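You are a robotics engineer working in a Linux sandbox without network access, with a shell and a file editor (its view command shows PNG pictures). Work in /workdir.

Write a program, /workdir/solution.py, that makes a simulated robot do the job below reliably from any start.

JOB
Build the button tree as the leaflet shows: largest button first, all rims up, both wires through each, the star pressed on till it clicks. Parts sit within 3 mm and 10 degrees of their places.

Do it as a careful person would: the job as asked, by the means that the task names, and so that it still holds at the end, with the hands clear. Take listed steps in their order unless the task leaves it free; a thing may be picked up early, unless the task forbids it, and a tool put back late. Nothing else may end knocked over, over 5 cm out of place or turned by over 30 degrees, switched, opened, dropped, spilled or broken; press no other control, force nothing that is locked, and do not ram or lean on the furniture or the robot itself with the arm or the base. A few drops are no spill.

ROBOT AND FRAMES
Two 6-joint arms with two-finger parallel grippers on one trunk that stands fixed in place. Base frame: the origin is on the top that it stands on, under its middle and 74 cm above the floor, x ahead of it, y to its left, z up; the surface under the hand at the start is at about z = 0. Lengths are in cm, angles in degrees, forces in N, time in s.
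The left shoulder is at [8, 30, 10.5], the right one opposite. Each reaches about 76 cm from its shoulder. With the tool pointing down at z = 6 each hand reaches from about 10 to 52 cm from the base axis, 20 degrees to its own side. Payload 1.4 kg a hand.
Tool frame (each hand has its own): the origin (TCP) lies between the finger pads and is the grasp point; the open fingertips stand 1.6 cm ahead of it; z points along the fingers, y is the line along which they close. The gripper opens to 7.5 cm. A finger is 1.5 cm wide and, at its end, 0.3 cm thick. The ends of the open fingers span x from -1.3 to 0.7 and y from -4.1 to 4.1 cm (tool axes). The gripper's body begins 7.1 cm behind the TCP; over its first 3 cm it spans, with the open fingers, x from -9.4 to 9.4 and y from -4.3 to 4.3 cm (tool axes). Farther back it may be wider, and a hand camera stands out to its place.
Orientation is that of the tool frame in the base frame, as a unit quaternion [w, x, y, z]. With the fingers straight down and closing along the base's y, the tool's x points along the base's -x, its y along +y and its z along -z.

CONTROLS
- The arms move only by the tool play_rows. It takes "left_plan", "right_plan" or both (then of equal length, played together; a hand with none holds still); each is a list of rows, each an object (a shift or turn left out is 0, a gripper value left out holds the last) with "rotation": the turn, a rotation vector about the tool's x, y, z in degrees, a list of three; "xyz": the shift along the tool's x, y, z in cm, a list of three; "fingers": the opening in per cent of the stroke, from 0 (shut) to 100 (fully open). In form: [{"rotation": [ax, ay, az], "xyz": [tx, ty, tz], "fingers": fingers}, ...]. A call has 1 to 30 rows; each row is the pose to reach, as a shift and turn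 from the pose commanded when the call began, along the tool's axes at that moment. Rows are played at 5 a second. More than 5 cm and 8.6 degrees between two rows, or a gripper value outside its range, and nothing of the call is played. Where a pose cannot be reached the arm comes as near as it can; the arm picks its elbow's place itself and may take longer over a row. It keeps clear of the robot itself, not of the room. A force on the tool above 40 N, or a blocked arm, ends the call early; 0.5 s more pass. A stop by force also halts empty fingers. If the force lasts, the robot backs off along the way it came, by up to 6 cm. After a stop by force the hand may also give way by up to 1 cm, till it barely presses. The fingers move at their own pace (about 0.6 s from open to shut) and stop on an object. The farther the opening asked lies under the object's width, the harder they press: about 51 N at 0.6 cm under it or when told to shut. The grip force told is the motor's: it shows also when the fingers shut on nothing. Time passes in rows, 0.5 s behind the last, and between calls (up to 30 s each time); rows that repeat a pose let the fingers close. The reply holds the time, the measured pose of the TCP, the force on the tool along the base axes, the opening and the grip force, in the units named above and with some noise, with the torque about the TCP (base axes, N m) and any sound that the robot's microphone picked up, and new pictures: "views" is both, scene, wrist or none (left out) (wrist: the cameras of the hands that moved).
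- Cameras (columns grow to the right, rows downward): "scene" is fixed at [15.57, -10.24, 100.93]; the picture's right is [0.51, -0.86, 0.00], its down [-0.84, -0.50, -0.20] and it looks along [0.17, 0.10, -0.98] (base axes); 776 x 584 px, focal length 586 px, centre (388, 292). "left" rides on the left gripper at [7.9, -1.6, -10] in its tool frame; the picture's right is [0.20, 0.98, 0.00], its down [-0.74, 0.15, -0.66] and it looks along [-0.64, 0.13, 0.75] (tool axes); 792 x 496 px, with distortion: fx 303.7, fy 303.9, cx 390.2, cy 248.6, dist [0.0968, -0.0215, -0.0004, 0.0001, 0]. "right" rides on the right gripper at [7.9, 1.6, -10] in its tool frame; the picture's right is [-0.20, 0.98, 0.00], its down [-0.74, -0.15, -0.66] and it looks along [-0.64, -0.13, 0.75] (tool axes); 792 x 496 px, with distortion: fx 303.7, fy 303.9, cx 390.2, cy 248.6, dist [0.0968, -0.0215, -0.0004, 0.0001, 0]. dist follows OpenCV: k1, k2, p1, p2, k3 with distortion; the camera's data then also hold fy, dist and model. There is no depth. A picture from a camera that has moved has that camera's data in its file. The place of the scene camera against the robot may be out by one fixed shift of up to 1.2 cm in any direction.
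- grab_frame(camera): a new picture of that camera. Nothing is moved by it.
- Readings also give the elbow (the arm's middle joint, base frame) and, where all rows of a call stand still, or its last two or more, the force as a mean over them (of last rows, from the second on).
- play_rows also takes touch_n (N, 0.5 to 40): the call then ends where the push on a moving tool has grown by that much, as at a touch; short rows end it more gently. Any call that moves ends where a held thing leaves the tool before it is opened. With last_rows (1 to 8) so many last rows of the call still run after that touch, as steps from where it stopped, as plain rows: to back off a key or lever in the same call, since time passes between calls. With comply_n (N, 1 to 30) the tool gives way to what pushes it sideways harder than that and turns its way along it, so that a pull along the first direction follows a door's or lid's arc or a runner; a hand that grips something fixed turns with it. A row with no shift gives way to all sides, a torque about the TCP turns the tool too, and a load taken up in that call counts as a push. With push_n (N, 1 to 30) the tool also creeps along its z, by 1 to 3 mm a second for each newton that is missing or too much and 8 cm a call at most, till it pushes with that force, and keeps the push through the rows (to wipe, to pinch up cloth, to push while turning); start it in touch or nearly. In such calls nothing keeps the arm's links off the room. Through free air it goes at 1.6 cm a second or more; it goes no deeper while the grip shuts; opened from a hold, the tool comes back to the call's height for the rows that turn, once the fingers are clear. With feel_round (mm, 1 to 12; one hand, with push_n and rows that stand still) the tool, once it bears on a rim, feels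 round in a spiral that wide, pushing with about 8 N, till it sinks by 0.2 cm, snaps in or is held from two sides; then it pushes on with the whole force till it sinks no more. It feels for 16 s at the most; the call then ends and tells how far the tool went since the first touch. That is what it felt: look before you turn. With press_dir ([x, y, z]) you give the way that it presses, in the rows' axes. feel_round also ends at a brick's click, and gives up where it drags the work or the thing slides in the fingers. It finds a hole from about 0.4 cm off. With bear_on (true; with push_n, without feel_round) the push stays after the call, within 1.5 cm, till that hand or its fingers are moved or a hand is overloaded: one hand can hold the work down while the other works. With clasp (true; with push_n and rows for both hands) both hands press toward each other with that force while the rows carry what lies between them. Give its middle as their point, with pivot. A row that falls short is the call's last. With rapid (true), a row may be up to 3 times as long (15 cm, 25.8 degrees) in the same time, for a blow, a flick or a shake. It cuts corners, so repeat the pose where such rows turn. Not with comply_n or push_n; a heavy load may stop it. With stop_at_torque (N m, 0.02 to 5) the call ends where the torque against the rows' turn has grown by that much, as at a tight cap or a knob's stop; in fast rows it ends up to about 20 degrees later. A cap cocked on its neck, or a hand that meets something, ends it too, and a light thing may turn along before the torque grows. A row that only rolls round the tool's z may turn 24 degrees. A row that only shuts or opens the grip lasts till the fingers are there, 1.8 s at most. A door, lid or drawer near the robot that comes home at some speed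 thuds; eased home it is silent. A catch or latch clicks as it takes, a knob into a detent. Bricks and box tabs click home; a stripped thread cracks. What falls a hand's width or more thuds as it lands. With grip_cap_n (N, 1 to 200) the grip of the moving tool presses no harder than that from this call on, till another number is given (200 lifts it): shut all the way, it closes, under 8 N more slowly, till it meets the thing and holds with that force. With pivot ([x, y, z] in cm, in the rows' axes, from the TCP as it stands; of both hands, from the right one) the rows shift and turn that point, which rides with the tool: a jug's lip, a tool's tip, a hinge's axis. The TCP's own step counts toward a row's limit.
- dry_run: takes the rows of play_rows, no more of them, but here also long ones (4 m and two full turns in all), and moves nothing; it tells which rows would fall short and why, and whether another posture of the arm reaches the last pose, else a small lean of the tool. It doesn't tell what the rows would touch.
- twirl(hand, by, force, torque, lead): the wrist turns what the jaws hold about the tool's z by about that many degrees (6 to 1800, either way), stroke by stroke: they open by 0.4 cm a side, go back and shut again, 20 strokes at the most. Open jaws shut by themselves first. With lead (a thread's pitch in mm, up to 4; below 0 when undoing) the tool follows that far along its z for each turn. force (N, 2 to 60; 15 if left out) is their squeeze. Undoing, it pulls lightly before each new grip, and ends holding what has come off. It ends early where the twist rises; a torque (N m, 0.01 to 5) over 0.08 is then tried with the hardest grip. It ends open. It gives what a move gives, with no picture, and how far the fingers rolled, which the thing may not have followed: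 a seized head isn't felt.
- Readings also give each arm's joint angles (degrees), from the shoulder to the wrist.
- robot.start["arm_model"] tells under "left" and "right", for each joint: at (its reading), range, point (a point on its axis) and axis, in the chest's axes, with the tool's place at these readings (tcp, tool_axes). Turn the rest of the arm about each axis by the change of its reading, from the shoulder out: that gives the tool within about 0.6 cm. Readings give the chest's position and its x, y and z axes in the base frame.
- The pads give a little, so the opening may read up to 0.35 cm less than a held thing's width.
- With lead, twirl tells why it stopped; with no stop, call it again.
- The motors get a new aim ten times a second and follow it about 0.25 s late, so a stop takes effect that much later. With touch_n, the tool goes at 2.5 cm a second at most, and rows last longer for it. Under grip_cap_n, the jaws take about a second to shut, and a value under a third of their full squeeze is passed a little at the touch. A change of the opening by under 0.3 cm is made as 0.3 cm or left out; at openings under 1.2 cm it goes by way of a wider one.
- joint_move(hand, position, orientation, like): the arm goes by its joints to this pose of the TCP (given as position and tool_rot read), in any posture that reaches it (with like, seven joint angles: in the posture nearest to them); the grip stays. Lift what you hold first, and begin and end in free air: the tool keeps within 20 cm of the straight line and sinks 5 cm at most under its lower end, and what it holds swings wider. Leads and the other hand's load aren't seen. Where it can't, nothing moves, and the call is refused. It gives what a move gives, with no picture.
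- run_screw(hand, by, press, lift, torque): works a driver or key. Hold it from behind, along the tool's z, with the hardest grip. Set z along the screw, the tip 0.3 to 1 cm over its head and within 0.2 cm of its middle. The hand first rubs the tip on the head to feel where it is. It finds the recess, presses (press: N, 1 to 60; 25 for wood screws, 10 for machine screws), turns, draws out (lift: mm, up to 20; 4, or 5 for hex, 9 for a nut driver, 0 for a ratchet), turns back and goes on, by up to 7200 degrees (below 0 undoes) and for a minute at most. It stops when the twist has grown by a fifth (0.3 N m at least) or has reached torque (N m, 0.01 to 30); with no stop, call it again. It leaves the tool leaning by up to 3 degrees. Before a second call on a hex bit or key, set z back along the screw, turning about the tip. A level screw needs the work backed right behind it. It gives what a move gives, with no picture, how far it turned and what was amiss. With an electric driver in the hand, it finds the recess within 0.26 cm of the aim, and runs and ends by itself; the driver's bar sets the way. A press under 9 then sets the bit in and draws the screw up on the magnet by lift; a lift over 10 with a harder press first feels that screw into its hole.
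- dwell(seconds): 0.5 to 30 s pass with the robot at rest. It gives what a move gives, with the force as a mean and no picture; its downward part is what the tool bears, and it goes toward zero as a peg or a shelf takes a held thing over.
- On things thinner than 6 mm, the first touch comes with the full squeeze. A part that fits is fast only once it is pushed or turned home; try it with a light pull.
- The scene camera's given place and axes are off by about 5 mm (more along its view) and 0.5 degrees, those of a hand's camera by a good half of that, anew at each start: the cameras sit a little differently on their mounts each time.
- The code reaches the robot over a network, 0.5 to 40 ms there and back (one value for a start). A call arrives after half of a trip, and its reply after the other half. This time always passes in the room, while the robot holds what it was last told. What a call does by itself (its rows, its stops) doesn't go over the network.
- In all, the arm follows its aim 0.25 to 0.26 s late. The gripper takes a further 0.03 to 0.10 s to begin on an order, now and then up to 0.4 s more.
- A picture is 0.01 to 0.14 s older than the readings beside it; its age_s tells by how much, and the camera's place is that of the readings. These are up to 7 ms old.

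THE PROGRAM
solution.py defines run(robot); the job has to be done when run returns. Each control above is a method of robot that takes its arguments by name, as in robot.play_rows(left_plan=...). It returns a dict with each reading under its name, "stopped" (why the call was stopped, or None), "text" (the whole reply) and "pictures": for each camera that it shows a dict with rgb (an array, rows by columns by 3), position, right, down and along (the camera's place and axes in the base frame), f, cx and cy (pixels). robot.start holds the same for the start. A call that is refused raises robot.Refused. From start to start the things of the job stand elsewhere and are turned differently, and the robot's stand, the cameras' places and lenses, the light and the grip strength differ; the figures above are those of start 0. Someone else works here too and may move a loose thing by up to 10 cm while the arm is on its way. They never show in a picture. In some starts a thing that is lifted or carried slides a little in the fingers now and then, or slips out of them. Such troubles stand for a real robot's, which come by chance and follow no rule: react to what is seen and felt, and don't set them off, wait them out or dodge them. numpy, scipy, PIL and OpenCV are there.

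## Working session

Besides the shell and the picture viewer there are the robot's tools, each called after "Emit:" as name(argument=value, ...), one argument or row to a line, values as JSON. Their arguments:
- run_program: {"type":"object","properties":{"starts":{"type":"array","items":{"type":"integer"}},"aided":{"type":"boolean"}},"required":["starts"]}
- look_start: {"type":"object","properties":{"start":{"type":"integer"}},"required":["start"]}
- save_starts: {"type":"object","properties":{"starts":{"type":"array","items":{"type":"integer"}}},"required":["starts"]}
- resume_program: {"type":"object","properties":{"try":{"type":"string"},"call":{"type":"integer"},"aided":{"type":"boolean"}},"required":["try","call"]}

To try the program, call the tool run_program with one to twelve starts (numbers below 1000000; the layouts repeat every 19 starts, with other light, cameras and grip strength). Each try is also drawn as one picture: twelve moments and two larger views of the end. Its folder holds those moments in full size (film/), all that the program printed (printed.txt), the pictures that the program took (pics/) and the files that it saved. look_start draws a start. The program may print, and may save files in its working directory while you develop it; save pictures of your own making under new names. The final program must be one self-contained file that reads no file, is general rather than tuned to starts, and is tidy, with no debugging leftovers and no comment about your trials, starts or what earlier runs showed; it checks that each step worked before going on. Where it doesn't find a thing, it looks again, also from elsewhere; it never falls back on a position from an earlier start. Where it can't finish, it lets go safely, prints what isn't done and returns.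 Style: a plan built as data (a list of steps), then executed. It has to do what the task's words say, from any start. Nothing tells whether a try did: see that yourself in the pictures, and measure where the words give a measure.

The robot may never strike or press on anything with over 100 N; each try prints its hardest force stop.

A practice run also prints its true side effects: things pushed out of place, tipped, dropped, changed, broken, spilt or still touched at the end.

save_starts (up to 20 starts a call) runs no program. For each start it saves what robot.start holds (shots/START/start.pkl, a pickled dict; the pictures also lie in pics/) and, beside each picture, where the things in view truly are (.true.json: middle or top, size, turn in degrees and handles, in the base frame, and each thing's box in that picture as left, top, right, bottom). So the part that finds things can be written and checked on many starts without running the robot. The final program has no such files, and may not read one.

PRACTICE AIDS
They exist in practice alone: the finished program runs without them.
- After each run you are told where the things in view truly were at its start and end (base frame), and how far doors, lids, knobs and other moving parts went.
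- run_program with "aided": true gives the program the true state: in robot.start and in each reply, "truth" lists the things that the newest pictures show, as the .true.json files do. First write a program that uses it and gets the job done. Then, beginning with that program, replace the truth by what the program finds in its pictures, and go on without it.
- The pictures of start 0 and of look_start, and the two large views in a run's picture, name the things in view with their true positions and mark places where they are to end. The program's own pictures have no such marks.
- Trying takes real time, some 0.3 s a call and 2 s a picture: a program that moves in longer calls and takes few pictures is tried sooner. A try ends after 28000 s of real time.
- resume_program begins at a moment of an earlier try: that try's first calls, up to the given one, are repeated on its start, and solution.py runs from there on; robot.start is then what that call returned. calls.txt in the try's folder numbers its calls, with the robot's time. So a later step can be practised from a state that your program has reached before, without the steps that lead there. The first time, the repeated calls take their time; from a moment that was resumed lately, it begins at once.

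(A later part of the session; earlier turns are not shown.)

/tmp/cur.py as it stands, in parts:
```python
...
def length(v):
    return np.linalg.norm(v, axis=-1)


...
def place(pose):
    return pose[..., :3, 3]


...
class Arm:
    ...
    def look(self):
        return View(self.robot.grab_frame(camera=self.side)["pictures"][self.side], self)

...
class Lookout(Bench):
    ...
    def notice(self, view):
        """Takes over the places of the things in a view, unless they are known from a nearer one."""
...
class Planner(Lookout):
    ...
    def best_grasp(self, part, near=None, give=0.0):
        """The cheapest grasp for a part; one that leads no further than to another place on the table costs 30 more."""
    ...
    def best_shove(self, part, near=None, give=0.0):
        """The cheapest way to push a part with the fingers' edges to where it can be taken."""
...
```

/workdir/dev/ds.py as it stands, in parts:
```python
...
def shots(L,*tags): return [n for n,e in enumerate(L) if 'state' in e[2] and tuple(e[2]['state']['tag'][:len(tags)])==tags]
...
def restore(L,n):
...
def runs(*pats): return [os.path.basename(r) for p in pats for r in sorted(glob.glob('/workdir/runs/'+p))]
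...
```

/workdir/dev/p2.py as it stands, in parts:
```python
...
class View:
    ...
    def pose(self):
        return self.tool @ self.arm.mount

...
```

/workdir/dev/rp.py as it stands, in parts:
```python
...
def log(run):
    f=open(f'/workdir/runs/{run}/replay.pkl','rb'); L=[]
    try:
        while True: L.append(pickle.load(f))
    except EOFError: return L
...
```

```bash
cd /workdir/runs; grep -v "^   #" 023_start115/say.txt | awk '/TROUBLE/ && !f {f=1} f' | grep -v "feel_load\|pin_stand" | cut -c1-190 | sed -n '1,14p;30,80p'
```

```text
[253s #237] close_in TROUBLE the 4.3 cm button is not before the fingers
[253s #237] take TROUBLE the 4.3 cm button is not before the fingers
[253s #237] fetch TROUBLE the 4.3 cm button is not before the fingers
[254s #237-238 cpu0.0] recover 
[259s #238-242 cpu1.1] hover cost 1.1 left shove None
[267s #242-252 cpu0.1] close_in 4.3 cm button left w 6.09 at [ 16.04 -17.59   1.75] tilt 30 q [-73.  46. -27.  62. -29.  70.] 4.3 cm button: e[ 0.1  -0.34] z0.38 yaw e0 F [-2.3  3.8 -0.2]
[274s #256] approach TROUBLE the right arm was stopped: out of reach
[274s #256-256 cpu0.0] recover 
[287s #257-265 cpu1.0] approach 
[300s #265-288 cpu1.5] thread 
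[311s #300-300 cpu0.3] is_seated True z 8.61 [0.84 0.77 0.73 0.72] truth (array([39.2,  2.1,  9. ]), 170.0, 0)
[319s #300-303 cpu1.4] hover cost 0.8 left shove None
[330s #303-315 cpu0.2] close_in 3.8 cm button left w 5.56 at [34.27 25.58  1.77] tilt 25 q [-7. -4. 44. 27. -9. 19.] 3.8 cm button: e[0.4  0.01] z-0.14 yaw e0 F [ 0.8 -0.5  0.5]
[344s #318-326 cpu0.8] approach 
[496s #504-504 cpu0.8] meeting [   6.15   35.8     4.28    0.53 1200.    650.  ]
[515s #509-523 cpu0.5] close_in star left w 2.45 at [ 44.84 -18.55  12.93] tilt 68 q [-39.  51. -32.  10. -46. -50.] star: e[ 0.19 -0.28] z11.51 yaw e-0 F [-3.9  3.7  0.2]
[518s #504-526 cpu1.6] hand_over 
[532s #532] approach TROUBLE the left arm was stopped: stopped in row 13 (left hand): the held thing left the tool; the commanded pose is now the measured one
[561s #547-547 cpu1.1] is_seated False z 11.79 [0.05 0.85 0.03 0.63 0.07 0.75 0.04 0.55] truth (array([41.5, 17.2,  0.9]), 164.0, 103)
[561s #532-547 cpu3.2] recover 
[571s #547-551 cpu2.8] hover cost 2.3 left shove None
[577s #551-557 cpu0.2] close_in star left w 4.17 at [42.17 18.7   2.2 ] tilt 10 q [-19.  27.   3.  59. -10.  85.] star: e[0.37 0.26] z1.09 yaw e-1 F [-1.9  0.7  0.3]
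[580s #559-560 cpu0.1] inspect relief [0. 6.] above False
[580s #560-560 cpu0.8] meeting [   8.93   16.21    3.67    0.65 1200.    519.  ]
[586s #561] hand_over TROUBLE the left arm was stopped: stopped in row 15 (left hand): the held thing left the tool; the commanded pose is now the measured one
[586s #561] fetch TROUBLE the left arm was stopped: stopped in row 15 (left hand): the held thing left the tool; the commanded pose is now the measured one
[587s #561-562 cpu0.7] recover 
[635s #581] hover TROUBLE the star lies where no hand can take it
[635s #581] take TROUBLE the star lies where no hand can take it
[635s #581] fetch TROUBLE the star lies where no hand can take it
[635s #581-581 cpu0.0] recover 
[642s #584] hover TROUBLE the star lies where no hand can take it
[642s #584] take TROUBLE the star lies where no hand can take it
[642s #584] fetch TROUBLE the star lies where no hand can take it
[642s #584-584 cpu0.0] recover 
[650s #587] hover TROUBLE the star lies where no hand can take it
[650s #587] take TROUBLE the star lies where no hand can take it
[650s #587] fetch TROUBLE the star lies where no hand can take it
[650s #587-587 cpu0.0] recover 
[658s #590] hover TROUBLE the star lies where no hand can take it
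[658s #590] take TROUBLE the star lies where no hand can take it
[658s #590] fetch TROUBLE the star lies where no hand can take it
[658s #590-590 cpu0.0] recover 
[665s #593] hover TROUBLE the star lies where no hand can take it
[665s #593] take TROUBLE the star lies where no hand can take it
[665s #593] fetch TROUBLE the star lies where no hand can take it
[665s #593-593 cpu0.0] recover 
[673s #596] hover TROUBLE the star lies where no hand can take it
[673s #596] take TROUBLE the star lies where no hand can take it
[673s #596] fetch TROUBLE the star lies where no hand can take it
[673s #596-596 cpu0.0] recover 
[682s #599] hover TROUBLE the star lies where no hand can take it
[682s #599] take TROUBLE the star lies where no hand can take it
[682s #599] fetch TROUBLE the star lies where no hand can take it
[682s #599-599 cpu0.0] recover 
[690s #602] hover TROUBLE the star lies where no hand can take it
[690s #602] take TROUBLE the star lies where no hand can take it
[690s #602] fetch TROUBLE the star lies where no hand can take it
[690s #602-602 cpu0.0] recover 
[699s #602-604 cpu0.0] give_up 
end t 699.1 calls 604 cpu 115.174328858
```

View /workdir/runs/023_start115/film.png

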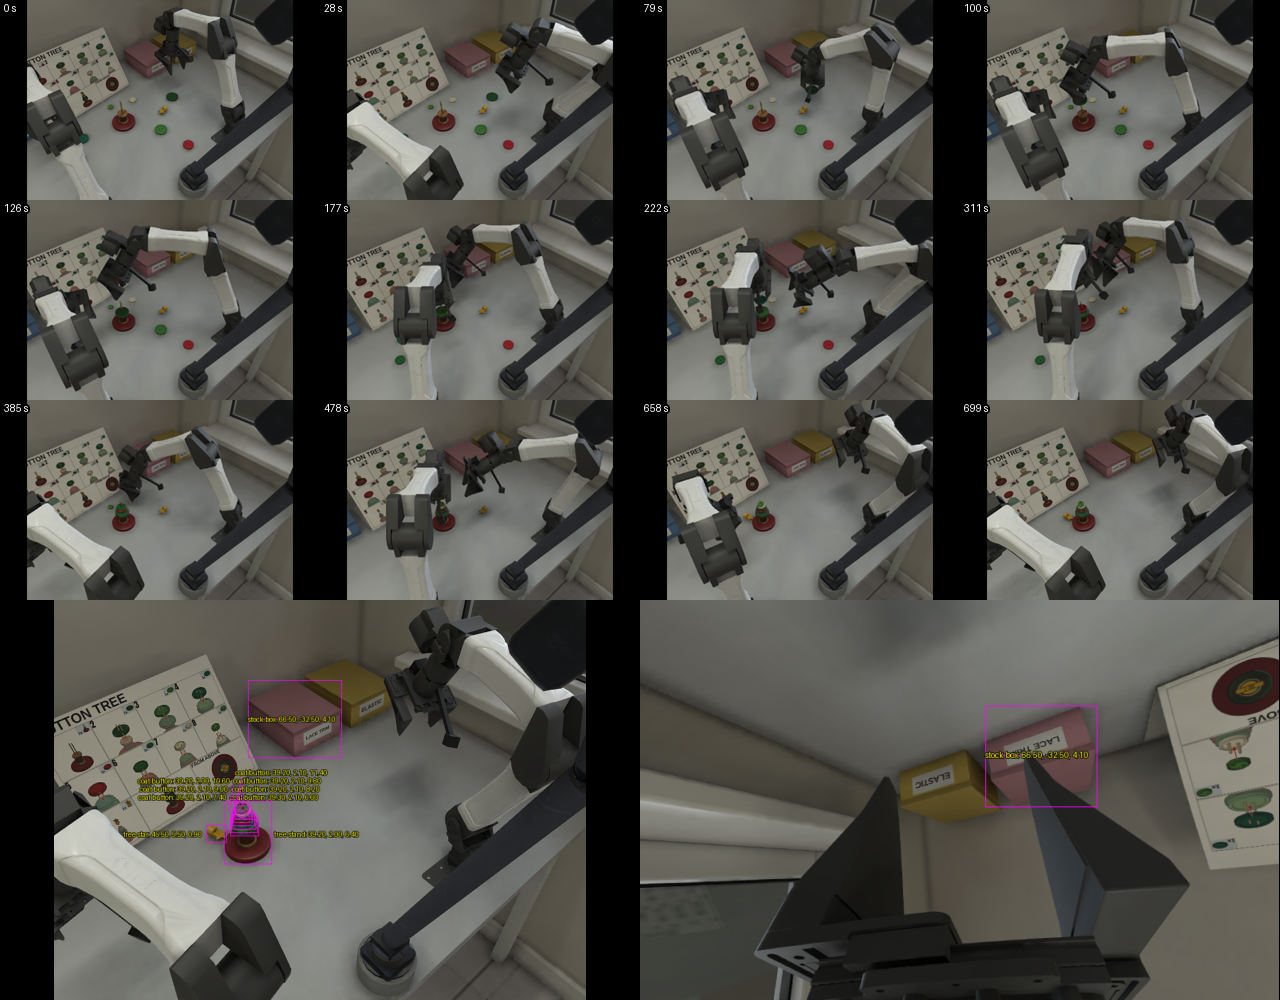

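```bash
cd /workdir/dev; export OMP_NUM_THREADS=1; cat > sl.py <<'E'
from ds import *
for r in runs(*sys.argv[1:]):
    L=log(r)
    for n,e in enumerate(L):
        if e[0]=='play_rows' and 'left the tool' in str(e[2]['stopped']):
            side=list(e[1])[0].split('_')[0]; k=[j for j in range(n) if 'state' in L[j][2]][-1]; S=L[k][2]['state']
            g=[j for j in range(n) if L[j][0]=='play_rows' and L[j][1].get(side+'_plan',[{}])[0].get('fingers')==0][-1]
            P=np.array(e[2][side+'_position']); ld=S['arms'][side]['load']; t=[x for x in e[2].get('truth',[]) if ld in (x['name'],x['size'][0])]
            print(r,n,side,ld,'dt %.1f'%(e[2]['t']-L[g][2]['t']),'grip',L[g][2][side+'_grasp_force'],L[g][2][side+'_width'],'->',L[n-1][2].get(side+'_width'),'at',P,'stand %.0f'%length((P-place(S['stand']))[:2]),'from %.0f'%length(P-L[g][2][side+'_position']),t and (t[0]['centre'],t[0]['tilt']),e[2].get('heard'))
E
python3 sl.py '023_*' '021_*' '019_*'; python3 oor.py '023_*' | cut -c1-330
```

```text
023_start115 532 left tree star dt 16.0 grip 58.3 0.77 -> None at [38.81  3.07 20.81] stand 1 from 24 ([41.5, 17.2, 0.9], 103) thud
023_start115 561 left tree star dt 7.9 grip 57.7 2.27 -> None at [ 42.19 -12.58  40.2 ] stand 15 from 49 ([45.5, 5.5, 0.9], 103) thud
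023_start121 496 right tree star dt 7.0 grip 59.9 2.26 -> None at [ 31.57 -16.95  13.32] stand 23 from 13 ([33.8, -5.9, 0.9], 103) None
023_start125 267 right 4.3 dt 7.4 grip 50.8 4.14 -> None at [15.76  3.   11.3 ] stand 19 from 12 ([12.1, 0.0, 0.4], 0) None
023_start126 171 left 4.8 dt 10.5 grip 56.9 4.64 -> None at [16.86  6.46 19.81] stand 2 from 41 ([17.8, 13.0, 0.4], 0) thud
023_start126 479 left None dt 1.7 grip 56.9 2.38 -> 2.38 at [13.92 -7.78  7.03] stand 14 from 4 [] None
023_start129 191 left 4.3 dt 8.1 grip 57.0 4.18 -> None at [33.07 30.29 25.08] stand 29 from 50 ([35.1, 28.1, 0.4], 0) thud
023_start131 404 left 2.6 dt 8.5 grip 51.4 2.46 -> None at [33.25 11.9  19.61] stand 8 from 21 ([35.7, 14.6, 0.4], 0) thud
021_start12 35 right tree star dt 7.7 grip 57.5 2.41 -> None at [ 31.73 -10.11  15.05] stand 20 from 22 ([27.5, 14.9, 1.8], 79) thud
019_start11 215 left None dt 1.8 grip 51.5 4.64 -> 4.64 at [16.93 37.99  6.06] stand 31 from 4 [] None
019_start8 102 right 5.3 dt 7.3 grip 49.5 5.15 -> None at [ 27.37 -36.17  21.77] stand 24 from 50 ([31.3, -33.6, 0.4], 0) thud
023_start115 256 right 13 ['inspect', 'fetch', 'carry_out'] [ 11.   28.9   0.   65.1  65.9  60.  -28.5] [ 47.82 -15.25  15.11] 'elbow: [20.5, -27.21, 33.59]\nright hand out of reach, approached as far as the arm can: row 13 (row 13: the arm would meet the other arm; short by 1.0 cm and 2.0 degrees)'
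```

```bash
cd /workdir/dev; export OMP_NUM_THREADS=1; cat > /tmp/q6.py <<'E'
import sys; sys.path.insert(0,'/workdir/dev')
from ds import *
L=log('023_start115'); G=shots(L)
for n in G:
    if n>561 and n<590:
        b=restore(L,n); p=b.loose[-1]; t0=time.time(); v=b.arms[L[n][1]['camera']=='right'].look(); b.notice(v)
        print(n,L[n][2]['state']['tag'][:3],L[n][1]['camera'],place(v.pose).round(),b.depth,None if p.pose is None else (p.centre,p.pose[:3,2]),b.stand.centre, '%.1f'%(time.time()-t0))
        if p.pose is not None:
            for give in (0,.3,.6,.9): print('   ',give,b.best_grasp(p,None,give).cost,b.best_shove(p,None,give)[::5])
E
python3 /tmp/q6.py
```

```text
566 ['view_of', 'search', 'hover'] right [ 17. -31.  20.] 51.420312634680464 None [39.42  2.02 -0.  ] 0.1
570 ['view_of', 'search', 'hover'] left [26. 15. 20.] 51.420312634680464 (array([46.5 ,  5.31,  1.02]), array([-0.87, -0.39, -0.29])) [39.42  2.02 -0.  ] 1.4
    0 inf (np.float64(inf), array([ 0.73, -5.96,  0.  ]))
    0.3 inf (np.float64(inf), array([ 0.73, -5.96,  0.  ]))
    0.6 inf (np.float64(inf), array([ 0.73, -5.96,  0.  ]))
    0.9 12.125030262214878 (np.float64(inf), array([ 0.73, -5.96,  0.  ]))
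572 ['hover', 'take', 'fetch'] left [42. -2. 15.] 51.420312634680464 None [39.42  2.02 -0.  ] 3.3
575 ['view_of', 'search', 'hover'] left [ 20. -10.  22.] 51.420312634680464 None [39.46  1.98 -0.  ] 1.0
578 ['view_of', 'search', 'hover'] right [ 25. -17.  22.] 51.420312634680464 None [39.46  1.98 -0.  ] 2.0
581 ['view_of', 'search', 'hover'] left [32. 30. 18.] 51.420312634680464 (array([45.74,  5.3 ,  1.02]), array([-0.91, -0.35, -0.21])) [39.46  1.98 -0.  ] 2.2
    0 inf (np.float64(inf), array([-5.56,  2.25,  0.  ]))
    0.3 inf (np.float64(inf), array([ 3.75, -9.27,  0.  ]))
    0.6 inf (np.float64(inf), array([ 3.75, -9.27,  0.  ]))
    0.9 inf (np.float64(inf), array([ 3.75, -9.27,  0.  ]))
584 ['view_of', 'search', 'hover'] left [28. 32. 20.] 51.420312634680464 (array([46.12,  5.55,  1.02]), array([-0.91, -0.36, -0.21])) [39.47  2.   -0.  ] 2.2
    0 inf (np.float64(inf), array([ 2.25, -5.56,  0.  ]))
    0.3 inf (np.float64(inf), array([ 2.25, -5.56,  0.  ]))
    0.6 inf (np.float64(inf), array([ 2.25, -5.56,  0.  ]))
    0.9 inf (np.float64(inf), array([ 2.25, -5.56,  0.  ]))
587 ['view_of', 'search', 'hover'] left [31. 33. 20.] 51.420312634680464 (array([45.84,  5.94,  1.02]), array([-0.88, -0.4 , -0.25])) [39.5   2.03 -0.  ] 2.2
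    0 inf (np.float64(inf), array([ 2.25, -5.56,  0.  ]))
    0.3 inf (np.float64(inf), array([ 2.25, -5.56,  0.  ]))
    0.6 inf (np.float64(inf), array([ 2.25, -5.56,  0.  ]))
    0.9 inf (np.float64(inf), array([ 2.25, -5.56,  0.  ]))
```

```bash
cd /workdir/dev; wc -l p1.py p2.py p3.py p4.py hook.py h2.py; cat p4.py | sed -n 1,420p
```

```text
  132 p1.py
  567 p2.py
  302 p3.py
  689 p4.py
   28 hook.py
   59 h2.py
 1777 total


# ------------------------------------------------------- looking for things

# Places on the table that the hands' cameras look at, for the left arm; the right arm's are mirrored.
SURVEY = [(28, 0), (20, 18), (40, 22), (22, -4), (42, 0), (32, 6)]
SEARCH = [(10, 8), (30, 0), (47, 5), (30, 20), (47, 28), (14, 20), (32, 40), (15, 45), (0, 16)]


class Lookout(Bench):
    """Keeps track of where the things are."""

    def __init__(self, robot):
        super().__init__(robot)
        self.stand_views = []

    def perched(self, part):
        """Whether a part is known to sit loosely on the tree."""
        return part in self.lying() and part.pose is not None and part.centre[2] > REEL_TOP

    def view_of(self, arm, spot, earlier=(), height=0.0):
        """A picture of a place on the table, from a posture unlike the earlier ones, or None."""
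        self.park(self.other(arm))
        points = np.r_[spot[:2], 0] + np.array([[7, 0, 0], [-7, 0, 0], [0, 7, 0], [0, -7, 0], [0, 0, height]])
        options = self.viewpoints(arm, points, (24, 40), (30, 70), 4.5)
        if not len(options):
            return None
        earlier = [view.q for view in earlier if view.arm is arm]
        merit = length(options[:, None] - earlier).min(1) if earlier else -length(options - arm.q)
        self.go(arm, options[merit.argmax()], STROKE)
        return arm.look()

    def notice(self, view):
        """Takes over the places of the things in a view, unless they are known from a nearer one."""
        self.notice_stand(view)
        seen = {part: twin for part in self.lying() if (twin := spot(view, part, 0.3, self.depth + 9 if part.fallen else 58))}
        for part, twin in seen.items():
            # A button of the wrong size fits only above or below the table.
            if any(rival.looks_like(twin) and abs(rival.lift) < abs(twin.lift)
                   and length(rival.centre - twin.centre) < 0.8 + 3 * abs(rival.lift - twin.lift) for rival in seen.values()):
                continue
            if part.pose is not None and length(part.centre - twin.centre) < 1 and twin.distance > max(part.distance, 22):
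                continue
            for rival in self.lying():
                if rival.pose is not None and twin.level and length(rival.centre - twin.centre) < 2:
                    rival.pose = None
            if isinstance(part, Button):
                face_holes(view, twin)
            part.pose, part.distance = twin.on_table() if twin.level else twin.pose, twin.distance
            if twin.distance < 35:
                self.depth = max(self.depth, part.centre[0])

    def notice_stand(self, view):
        twin = spot(view, self.stand)
        if twin:
            if self.stand.pose is None or length(twin.centre - self.stand.centre) > 1.5:
                self.stand.pose, self.stand_views = shift(twin.centre * [1, 1, 0]), []
            if len(self.stand_views) < 12:
                self.stand_views.append(view)
            self.depth = max(self.depth, twin.centre[0])

    def survey(self):
        """Looks over the table with both hands, learns the arms' errors and finds the things."""
        views = []
        for _ in range(2):
            for arm in self.arms:
                for x, y in SURVEY:
                    views += filter(None, [self.view_of(arm, (x, y * np.sign(arm.base[1])), views)])
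                learn_mount(arm, [view for view in views if view.arm is arm])
            shared, tally = learn_offsets(views, self.stand, self.loose[:-1])
            agreeing = (share(tally) > 0.45).sum(1)
            if all(sum(n > 1 for n, view in zip(agreeing, views) if view.arm is arm) >= 4 for arm in self.arms):
                break
        else:
            raise Trouble("the cameras' views do not agree")
        self.depth = max([self.depth] + [thing.centre[0] for thing in shared])
        for view in views:
            self.notice(view)
        for thing in [self.stand, *self.loose]:
            with suppress(Trouble):
                self.search(thing, 1)

    def search(self, thing, rounds=2):
        """Looks about for a thing whose place is not known, first round where it was last."""
        spots = [(arm, np.array([x, y * np.sign(arm.base[1]), 0])) for x, y in SEARCH for arm in self.arms]
        if thing.lost_at is not None:
            near = thing.lost_at * [1, 1, 0]
            arms = sorted(self.arms, key=lambda arm: abs(length(near - arm.base) - 32))
            close = [near]
            if thing.fallen and self.stand.pose is not None and length(self.stand.centre - near) < 20:
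                close += [self.stand.centre] * 2
            spots = [(arm, middle) for middle in close for arm in arms] + sorted(spots, key=lambda spot: length(spot[1] - near))
        views = []
        for arm, middle in spots * rounds:
            if thing.pose is None and not arm.load and (view := self.view_of(arm, middle, views)):
                views.append(view)
                self.notice(view)
        if thing.pose is None:
            raise Trouble(f"the {thing.name} is not to be seen")

    def pin_stand(self):
        """Finds the stand and the line of its wires, which takes views from several sides."""
        stand = self.stand
        self.search(stand)
        for arm in [arm for arm in self.arms for _ in range(2) if not arm.load] * 3:
            if len(self.stand_views) < 4 and (view := self.view_of(arm, stand.centre, self.stand_views, WIRE_TOP)):
                self.notice_stand(view)
        views = self.stand_views
        if len(views) < 2:
            raise stand.lost()
        fit(views, {stand: [1, 1, 0, 0, 0, 0]}, reaches=(8, 5, 3), play=0.2)
        face_wires(views, stand)
        fit(views, {stand: [1, 1, 0, 0, 0, 3]}, reaches=(3, 2), play=0.1)


# ---------------------------------------------------------------- planning

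# A way to move a part: by a hold, or by a shove over the table; width is the fingers' opening on the way there.
Grasp = namedtuple("Grasp", "cost arm tool width hold shove", defaults=[None, None])
HOVER = 4.5  # how far from a part a hand stops to look
ABOVE = 4.0  # how far over the wires a part is brought
SHOVE_WIDTH = 1.5


def opening(part, hold):
    return np.minimum(part.span(hold) + 1.8, STROKE)


def pads(part, hold):
    """Where the two fingertips touch the part, in its axes."""
    return apply(inv(hold), part.span(hold)[..., None, None] * np.array([Y, -Y]) / 2 + Z * (TIP - 0.3))


def raised(pose, *heights):
    """The pose(s) at several heights, along a new last axis."""
    return shift(np.outer(heights, Z)) @ pose[..., None, :, :]


def strain(spare, room):
    """The cost of a posture with so many degrees to spare and so much room."""
    cost = (7 / np.maximum(spare, 0.1)) ** 2 + (1.2 / np.maximum(room - 1, 0.1)) ** 2
    return np.where((spare > 2.5) & (room > 1.5), cost, np.inf)


class Planner(Lookout):
    """Chooses hands, grasps and postures."""

    def __init__(self, robot):
        super().__init__(robot)
        self.failed = []  # tool poses with which a part could not be taken

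    def effort(self, arm, tools, width, wanted, without, give=0.0):
        """The cost of each column of tool poses; infinite if it is out of reach, too tight or not wanted."""
        q, other = inverse(arm.base, tools), self.other(arm)
        spare, room = arm.slack(q).min(1) + 2 * give, np.zeros(len(q))
        wanted = wanted & (spare > 2.5)
        if wanted.any():
            widths = np.broadcast_to(width, len(q))[wanted, None]
            room[wanted] = self.clearance(arm, q[wanted], widths, [other.balls(other.rest)], without, 1.0).min(1)
        return strain(spare, room + give)

    def table_effort(self, arm, part, tools, hold, wanted=True, give=0.0):
        without = [part, self.stand] if self.perched(part) else [part]
        return self.effort(arm, raised(tools, 0, HOVER), opening(part, hold), wanted, without, give)

    def seats(self):
        return self.stand.pose @ shift(Z * self.stand.top) @ turn(Z, [0, 180])

    def column(self, tools):
        """The tool pose(s) at the seat, at the wires' ends and over them."""
        rise = WIRE_TOP - self.stand.top
        return raised(tools, 0, rise, rise + ABOVE)

    def tree_effort(self, arm, part, holds, wanted=True):
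        """The cost of threading with each hold, for the two ways round in which the part fits."""
        return np.array([self.effort(arm, self.column(seat @ inv(holds)), opening(part, holds), wanted, [part, self.stand])
                         for seat in self.seats()])

    def onward_effort(self, arm, part, holds, wanted=True):
        """The cost of getting a held part to the tree: at once, or by way of the other hand."""
        effort = self.tree_effort(arm, part, holds, wanted & from_above(holds)).min(0)
        if part.passable(holds).any():
            next_holds, costs = part.top_holds()
            effort[part.passable(holds)] = (costs + self.tree_effort(self.other(arm), part, next_holds).min(0)).min(initial=20)
        return effort

    def bias(self, arm, tools, near):
        """Extra costs of tool poses that have failed before, and of those unlike the grasp near."""
        costs = sum(12 * (length(place(tools) - place(tool)) < 3) * (angle_between(tools, tool) < 20) for tool in self.failed)
        return costs + (8 * (near.arm is not arm) + np.minimum(angle_between(tools, near.tool) / 5, 4) if near else 0)

    def best_grasp(self, part, near=None, give=0.0):
        """The cheapest grasp for a part; one that leads no further than to another place on the table costs 30 more."""
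        (tools, holds, costs), grasps = part.grasps(), []
        for arm in self.arms:
            kept = near is not None and near.arm is arm
            total = costs + self.table_effort(arm, part, tools, holds, costs < np.inf, max(give, 0.5 * kept))
            total += np.minimum(self.onward_effort(arm, part, holds, total < np.inf), 30) + self.bias(arm, tools, near)
            best = total.argmin()
            grasps.append(Grasp(total[best], arm, tools[best], opening(part, holds[best]), holds[best]))
        return min(grasps, key=lambda grasp: grasp.cost)

    def grasp_cost(self, part, pose):
        """The cost of taking the part if it lay at pose."""
        here, part.pose = part.pose, pose
        cost, part.pose = self.best_grasp(part).cost, here
        return cost

    def best_shove(self, part, near=None, give=0.0):
        """The cheapest way to push a part with the fingers' edges to where it can be taken."""
        yaw, tilt, roll, veer, far = grid(range(0, 360, 15), [-20, -10, 0, 15], [-16, 0, 16], [-22, 0, 22], [6, 10])
        ahead, middle = place(turn(Z, yaw + veer) @ shift(-X)), part.centre * [1, 1, 0]
        tips = middle - ahead * (part.radius + 1.2) + np.outer(0.3 + np.hypot(tilt, roll) / 100, Z)
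        tools, shoves = shift(tips) @ hand(yaw, tilt) @ turn(X, roll) @ shift(-Z * TIP), ahead * far[:, None]
        track = middle + np.multiply.outer([0.25, 0.5, 0.75, 1], shoves)
        free = np.min(off_body(track) + off_posts(track, self.posts([part])), (0, 1)) > part.radius - 0.3
        nearest = min(middle[0] + 4, 10) if give < 0.5 else -3  # toward the table's edge only as a last resort
        free &= (track[-1, :, 0] > nearest) & (np.abs(track[-1, :, 1]) < max(abs(middle[1]), 40))
        columns = np.hstack([raised(pose, 0, HOVER) for pose in (tools, shift(shoves) @ tools)])
        options = {}
        for arm in self.arms:
            costs = self.effort(arm, columns, SHOVE_WIDTH, free, [part], give) + self.bias(arm, tools, near) + np.abs(veer) / 20
            for k in np.argsort(costs)[:200]:
                options.setdefault((arm, *shoves[k] // 3), Grasp(costs[k], arm, tools[k], SHOVE_WIDTH, None, shoves[k]))
        options = sorted(options.values(), key=lambda option: option.cost)[:12]
        options = [option._replace(cost=option.cost + self.grasp_cost(part, shift(0.8 * option.shove) @ part.pose))
                   if option.cost < np.inf else option for option in options]
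        return min(options, key=lambda option: option.cost)

    def way_to_move(self, part, near):
        """A grasp or, where that is impossible or has failed twice, a shove; if need be with less room than usual."""
        shove_first = near.hold is None if near else len(self.failed) > 1
        for give, kind in product((0, 0.3, 0.6, 0.9), (self.best_grasp, self.best_shove)[::-1 if shove_first else 1]):
            option = kind(part, near, give)
            if option.cost < np.inf:
                self.give = give
                return option
        part.fallen = True
        raise part.lost("lies where no hand can take it")

    def resting_place(self, arm):
        """A free place on the table where the held part can be put down and taken up again in a better way."""
        part = arm.load
        spots = RNG.uniform([12, -34, 0], [self.depth - 2, 34, 0], (3000, 3))
        spots = spots[np.min(off_body(spots), 0) > part.radius + 5]
        for x, y, radius, top in self.posts():
            spots = spots[length(spots[:, :2] - [x, y]) > radius + part.radius + min(2 + top / 2, 7)]
        rest = np.eye(4) if from_above(arm.hold) else shift(-part.at(arm.found).centre * [1, 1, 0]) @ arm.found
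        poses = shift(spots[:400]) @ turn(Z, RNG.uniform(0, 360, len(spots[:400]))) @ rest
        costs = self.table_effort(arm, part, poses @ inv(arm.hold), arm.hold) + length(place(poses) - place(arm.pose)) / 20
        options = RNG.permutation(np.flatnonzero(costs < np.inf))[:25]
        if not len(options):
            raise Trouble(f"there is no place to put the {part.name} down")
        return poses[min(options, key=lambda k: costs[k] + self.grasp_cost(part, poses[k]))]

    def meeting(self, giver, count=40000):
        """The giver's joint angles and the other hand's hold for passing a part from hand to hand."""
        part, taker = giver.load, self.other(giver)
        holds, costs = part.top_holds()
        costs = costs + np.minimum(self.tree_effort(taker, part, holds).min(0), 30)
        poses = shift(RNG.uniform([14, -22, 10], [self.depth, 22, 28], (count, 3)))
        poses[:, :3, :3] = Rotation.random(count, RNG).as_matrix()
        steps, odds = shift(np.outer([0, -HOVER - 1], Z)), np.exp(-costs / 10)
        poses = RNG.choice(poses[giver.slack(inverse(giver.base, poses @ inv(giver.hold))) > 8], count)
        pick = RNG.choice(len(holds), count, p=odds / odds.sum())
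        giving, taking = (inverse(arm.base, (poses @ inv(hold))[:, None] @ steps)
                          for arm, hold in ((giver, giver.hold), (taker, holds[pick])))
        spare = np.minimum(giver.slack(giving), taker.slack(taking)).min(1)
        good = np.argsort(costs[pick] + strain(spare / 2, 9))[:1200]
        giving, taking, poses, pick = giving[good], taking[good], poses[good], pick[good]
        widths = opening(part, giver.hold), opening(part, holds[pick])
        room = np.minimum(self.clearance(giver, giving, widths[0], []), self.clearance(taker, taking, widths[1][:, None], [])).min(1)
        apart = np.minimum(gap(giver.balls(giving[:, 0], None, 0.01), taker.balls(taking[:, 0], widths[1])),
                           gap(giver.balls(giving[:, 0], widths[0], 0.01), taker.balls(taking[:, 0], part.span(holds[pick]))))
        between = length(pads(part, holds[pick])[:, :, None] - pads(part, giver.hold)).min((1, 2))
        aside = length(place(poses)[:, :2] - self.stand.centre[:2])
        total = (costs[pick] + strain(spare[good] / 2, room - 1.5) + strain(90, 1.3 + 2 * apart) + strain(90, between)
                 + place(poses)[:, 2] / 10 + np.maximum(14 - aside, 0) / 3)
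        if not (total < np.inf).any():
            raise Trouble(f"the hands cannot pass the {part.name} to each other")
        best = total.argmin()
        self.dbg = total[best], spare[good][best], room[best], apart[best], len(good), (total < np.inf).sum()
        return giving[best, 0], holds[pick[best]]

    def watch_post(self, arm, column):
        """Joint angles from which the other hand sees the wires' ends and the held part from the side."""
        part, watcher, tips = arm.load, self.other(arm), self.stand.centre + Z * WIRE_TOP
        points = tips + np.array([[0, 0, 5], [0, 0, -7], [3, 0, 0], [-3, 0, 0], [0, 3, 0], [0, -3, 0]])
        others = [arm.balls(q, opening(part, arm.hold)) for q in inverse(arm.base, column)]
        options = self.viewpoints(watcher, points, (18, 48), (-5, 40), 3.5, others=others)
        if not len(options):
            raise Trouble(f"the {watcher.side} hand cannot watch the wires")
        eyes = place(forward(watcher.base, options) @ watcher.mount)
        along = unit((tips - place(column[1] @ arm.mount)) * [1, 1, 0])
        across = length(np.cross(unit(eyes - tips), along))
        cost = length(eyes - tips) / np.maximum(across, 0.1) ** 2 + 0.5 * np.abs(eyes[:, 2] - WIRE_TOP - 4)
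        edge = part.solids[0].corners[:, 0].max() * along
        shown = tips + np.array([edge + Z * 0.4, -edge + Z * 0.4, 0.6 * along - Z * 0.3, -0.6 * along - Z * 0.3, -Z])
        fingers = hand_things(column[1], part.span(arm.hold))
        return options[min(np.argsort(cost)[:60], key=lambda k: cost[k] - 8 * in_sight(eyes[k], shown, fingers, 0.2).sum())]


# ----------------------------------------------------------------- the job

LENIENCE = 0.4
GUESSES = (0, 0.15, -0.15, 0.3, -0.3)  # after a miss, the holes are sought along the hand's line of sight


class Builder(Planner):
    """Takes, passes, threads and presses the parts."""

    def holder(self):
        return next((arm for arm in self.arms if arm.load), None)

    def locate(self, view, part, reach):
        """Brings the pose of a part before the open fingers up to date; a hand that holds it looks at it too."""
        giver = self.holder()
        if giver:
            theirs, hands = giver.look(), giver.things()
            part.pose = theirs.tool @ giver.hold
            fit([view], {part: np.zeros(6)}, hands, (2 * reach, reach, 8), 0.8)
            tally = fit([view, theirs], {part: 1.5 * part.held_doubt}, hands, (reach, 8, 5, 3, 2), 0.5)
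        else:
            tally = fit([view], {part: [reach / 30] * 3 + [0] * 3}, (), (reach, 6, 3, 2))
        if share(tally).min() < 0.4:
            raise Trouble(f"the {part.name} is not before the fingers")
        if giver:
            giver.hold = inv(theirs.tool) @ part.pose

    def close_in(self, arm, part, tool, back, play=np.zeros(6)):
        """Brings the open fingers to a tool pose at a part, against the direction back, and follows the part by eye."""
        between = inv(tool) @ part.pose
        arm.way_out = place(arm.pose)
        for distance, reach in ((1.8, 16), (0, 10)):
            view = arm.look()
            view.play = play
            self.locate(view, part, reach)
            tool, play = arm.pose @ inv(view.tool) @ part.pose @ inv(between), view.play
            spin = rotvec(tool @ inv(arm.pose)) * bool(distance)
            arm.move(place(tool) + back * distance - place(arm.pose), spin, speed=2.5, trim=(1, 1, 0.5), within=0.08)
        arm.way_out = place(tool) + back * HOVER

    def shut_on(self, arm, part, hold):
        arm.grip(0)
        arm.load, arm.hold, arm.found = part, hold, part.pose
        if not arm.holds():
            arm.load, part.fallen = None, True
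            arm.grip(opening(part, hold))
            raise Trouble(f"the fingers do not shut squarely on the {part.name}")

    def hover(self, part):
        """Brings open fingers over a part, and follows it till it shows under them; returns the grasp."""
        grasp = None
        for _ in range(6):
            self.search(part)
            grasp, last = self.way_to_move(part, grasp), grasp
            arm, over = grasp.arm, shift(Z * HOVER) @ grasp.tool
            if last and part.distance < 23 and length(place(over - arm.pose)) < 1.5 and angle_between(over, arm.pose) < 10:
                return grasp
            self.park(self.other(arm))
            self.failed.append(grasp.tool)
            self.go(arm, inverse(arm.base, over), grasp.width)
            if length(place(over) - place(arm.pose)) > 0.7:
                arm.move_to(over, within=0.5)
            self.failed.pop()
            if self.perched(part):
                return grasp
            part.lost()
            self.notice(arm.look())
            self.pin_stand()
        self.failed.append(grasp.tool)
        raise Trouble(f"the {part.name} does not stay in sight")

    def take(self, part):
        """Picks a part up, or shoves it to where that can be done."""
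        cost, arm, tool, width, hold, shove = self.hover(part)
        self.failed.append(tool)
        part.distance = np.inf
        try:
            self.close_in(arm, part, tool, Z)
            if hold is None:
                arm.move(shove, speed=2.5, within=1)
                part.pose, arm.way_out = shift(0.8 * shove) @ part.pose, arm.way_out + shove - unit(shove)
            else:
                self.shut_on(arm, part, hold)
        except Trouble:
            part.lost()
            raise
        self.failed = []
        arm.leave()

    def feel_load(self, arm, view, around=()):
        """Measures how the part sits in the fingers; returns whether it shows there."""
        part = arm.load
        part.pose = view.tool @ arm.hold
        seen = share(fit([view], {part: part.held_doubt}, around, (20, 10, 5, 3)))[0, 0]
        if isinstance(part, Button):
            face_holes(view, part)
            seen = share(fit([view], {part: part.held_doubt}, around, (3, 2)))[0, 0]
        self.seen = seen
        if seen > 0.35:
            arm.hold = inv(view.tool) @ part.pose
        return seen > 0.35

    def inspect(self, arm):
        """Measures how the part sits in the fingers and which way up it is; returns whether it shows there."""
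        part, view = arm.load, arm.look()
        shows = self.feel_load(arm, view)
        if shows and isinstance(part, Button) and from_above(arm.hold):
            part.reliefs[0] = rim_relief(view, part)
            if part.reliefs[0] < part.reliefs[1]:
                arm.hold, arm.found = arm.hold @ part.over, arm.found @ part.over
        return shows

    def put_aside(self, arm, drop=0.05):
        """Puts the held part down on a free place."""
        part, goal = arm.load, self.resting_place(arm)
        tool = shift(Z * drop) @ goal @ inv(arm.hold)
        self.go(arm, inverse(arm.base, shift(Z * HOVER) @ tool))
        arm.way_out = place(arm.pose)
```

```bash
cd /workdir/dev; cat /tmp/q6.py; cat ds.py
```

```text
import sys; sys.path.insert(0,'/workdir/dev')
from ds import *
L=log('023_start115'); G=shots(L)
for n in G:
    if n>561 and n<590:
        b=restore(L,n); p=b.loose[-1]; t0=time.time(); v=b.arms[L[n][1]['camera']=='right'].look(); b.notice(v)
        print(n,L[n][2]['state']['tag'][:3],L[n][1]['camera'],place(v.pose).round(),b.depth,None if p.pose is None else (p.centre,p.pose[:3,2]),b.stand.centre, '%.1f'%(time.time()-t0))
        if p.pose is not None:
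            for give in (0,.3,.6,.9): print('   ',give,b.best_grasp(p,None,give).cost,b.best_shove(p,None,give)[::5])
# snapshots with the present code: from ds import *
from dv import *
from rp import log
import rp,glob,os
class Stub:
    def __init__(s,L): s.L=L; s.start=L[0][2]; s.n=0
    def grab_frame(s,camera):
        while s.L[s.n][0]!='grab_frame' or s.L[s.n][1]['camera']!=camera: s.n+=1
        s.n+=1; return s.L[s.n-1][2]
def key(p): return round(2*p.radius,1) if isinstance(p,Button) else 'tree '+p.name
def shots(L,*tags): return [n for n,e in enumerate(L) if 'state' in e[2] and tuple(e[2]['state']['tag'][:len(tags)])==tags]
def step(b,n):
    b.robot.n=n; S=b.robot.L[n][2]['state']
    for a in b.arms: a.reply=S['arms'][a.side]['reply']; a.aim=S['arms'][a.side]['aim']
def restore(L,n):
    b=Builder(Stub(L)); S=L[n][2]['state']; step(b,n); b.depth=S['depth']; b.stand.pose=S['stand']; P={key(p):p for p in b.loose}
    for k,p in P.items():
        if k in S['loose']: p.pose,p.distance=S['loose'][k]; p.fallen,p.lost_at,p.reliefs=S.get('more',{}).get(k,(False,None,[0,.035]))
        else:
            b.loose.remove(p)
            b.stand.stack(p)
    for a in b.arms:
        A=S['arms'][a.side]; a.set_errors(A['errors']); a.mount,a.hold,a.load=A['mount'],A['hold'],P.get(A['load'])
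    return b
def truth(L,n,p):
    t=L[n][2]['truths'].get(key(p)); return t and (np.array(t['centre']),t['yaw'],t['tilt'])
def runs(*pats): return [os.path.basename(r) for p in pats for r in sorted(glob.glob('/workdir/runs/'+p))]
M=types.SimpleNamespace(apply=apply,edges=edges)
def show(*a,**k): return rp.draw(M,*a,**k)
```

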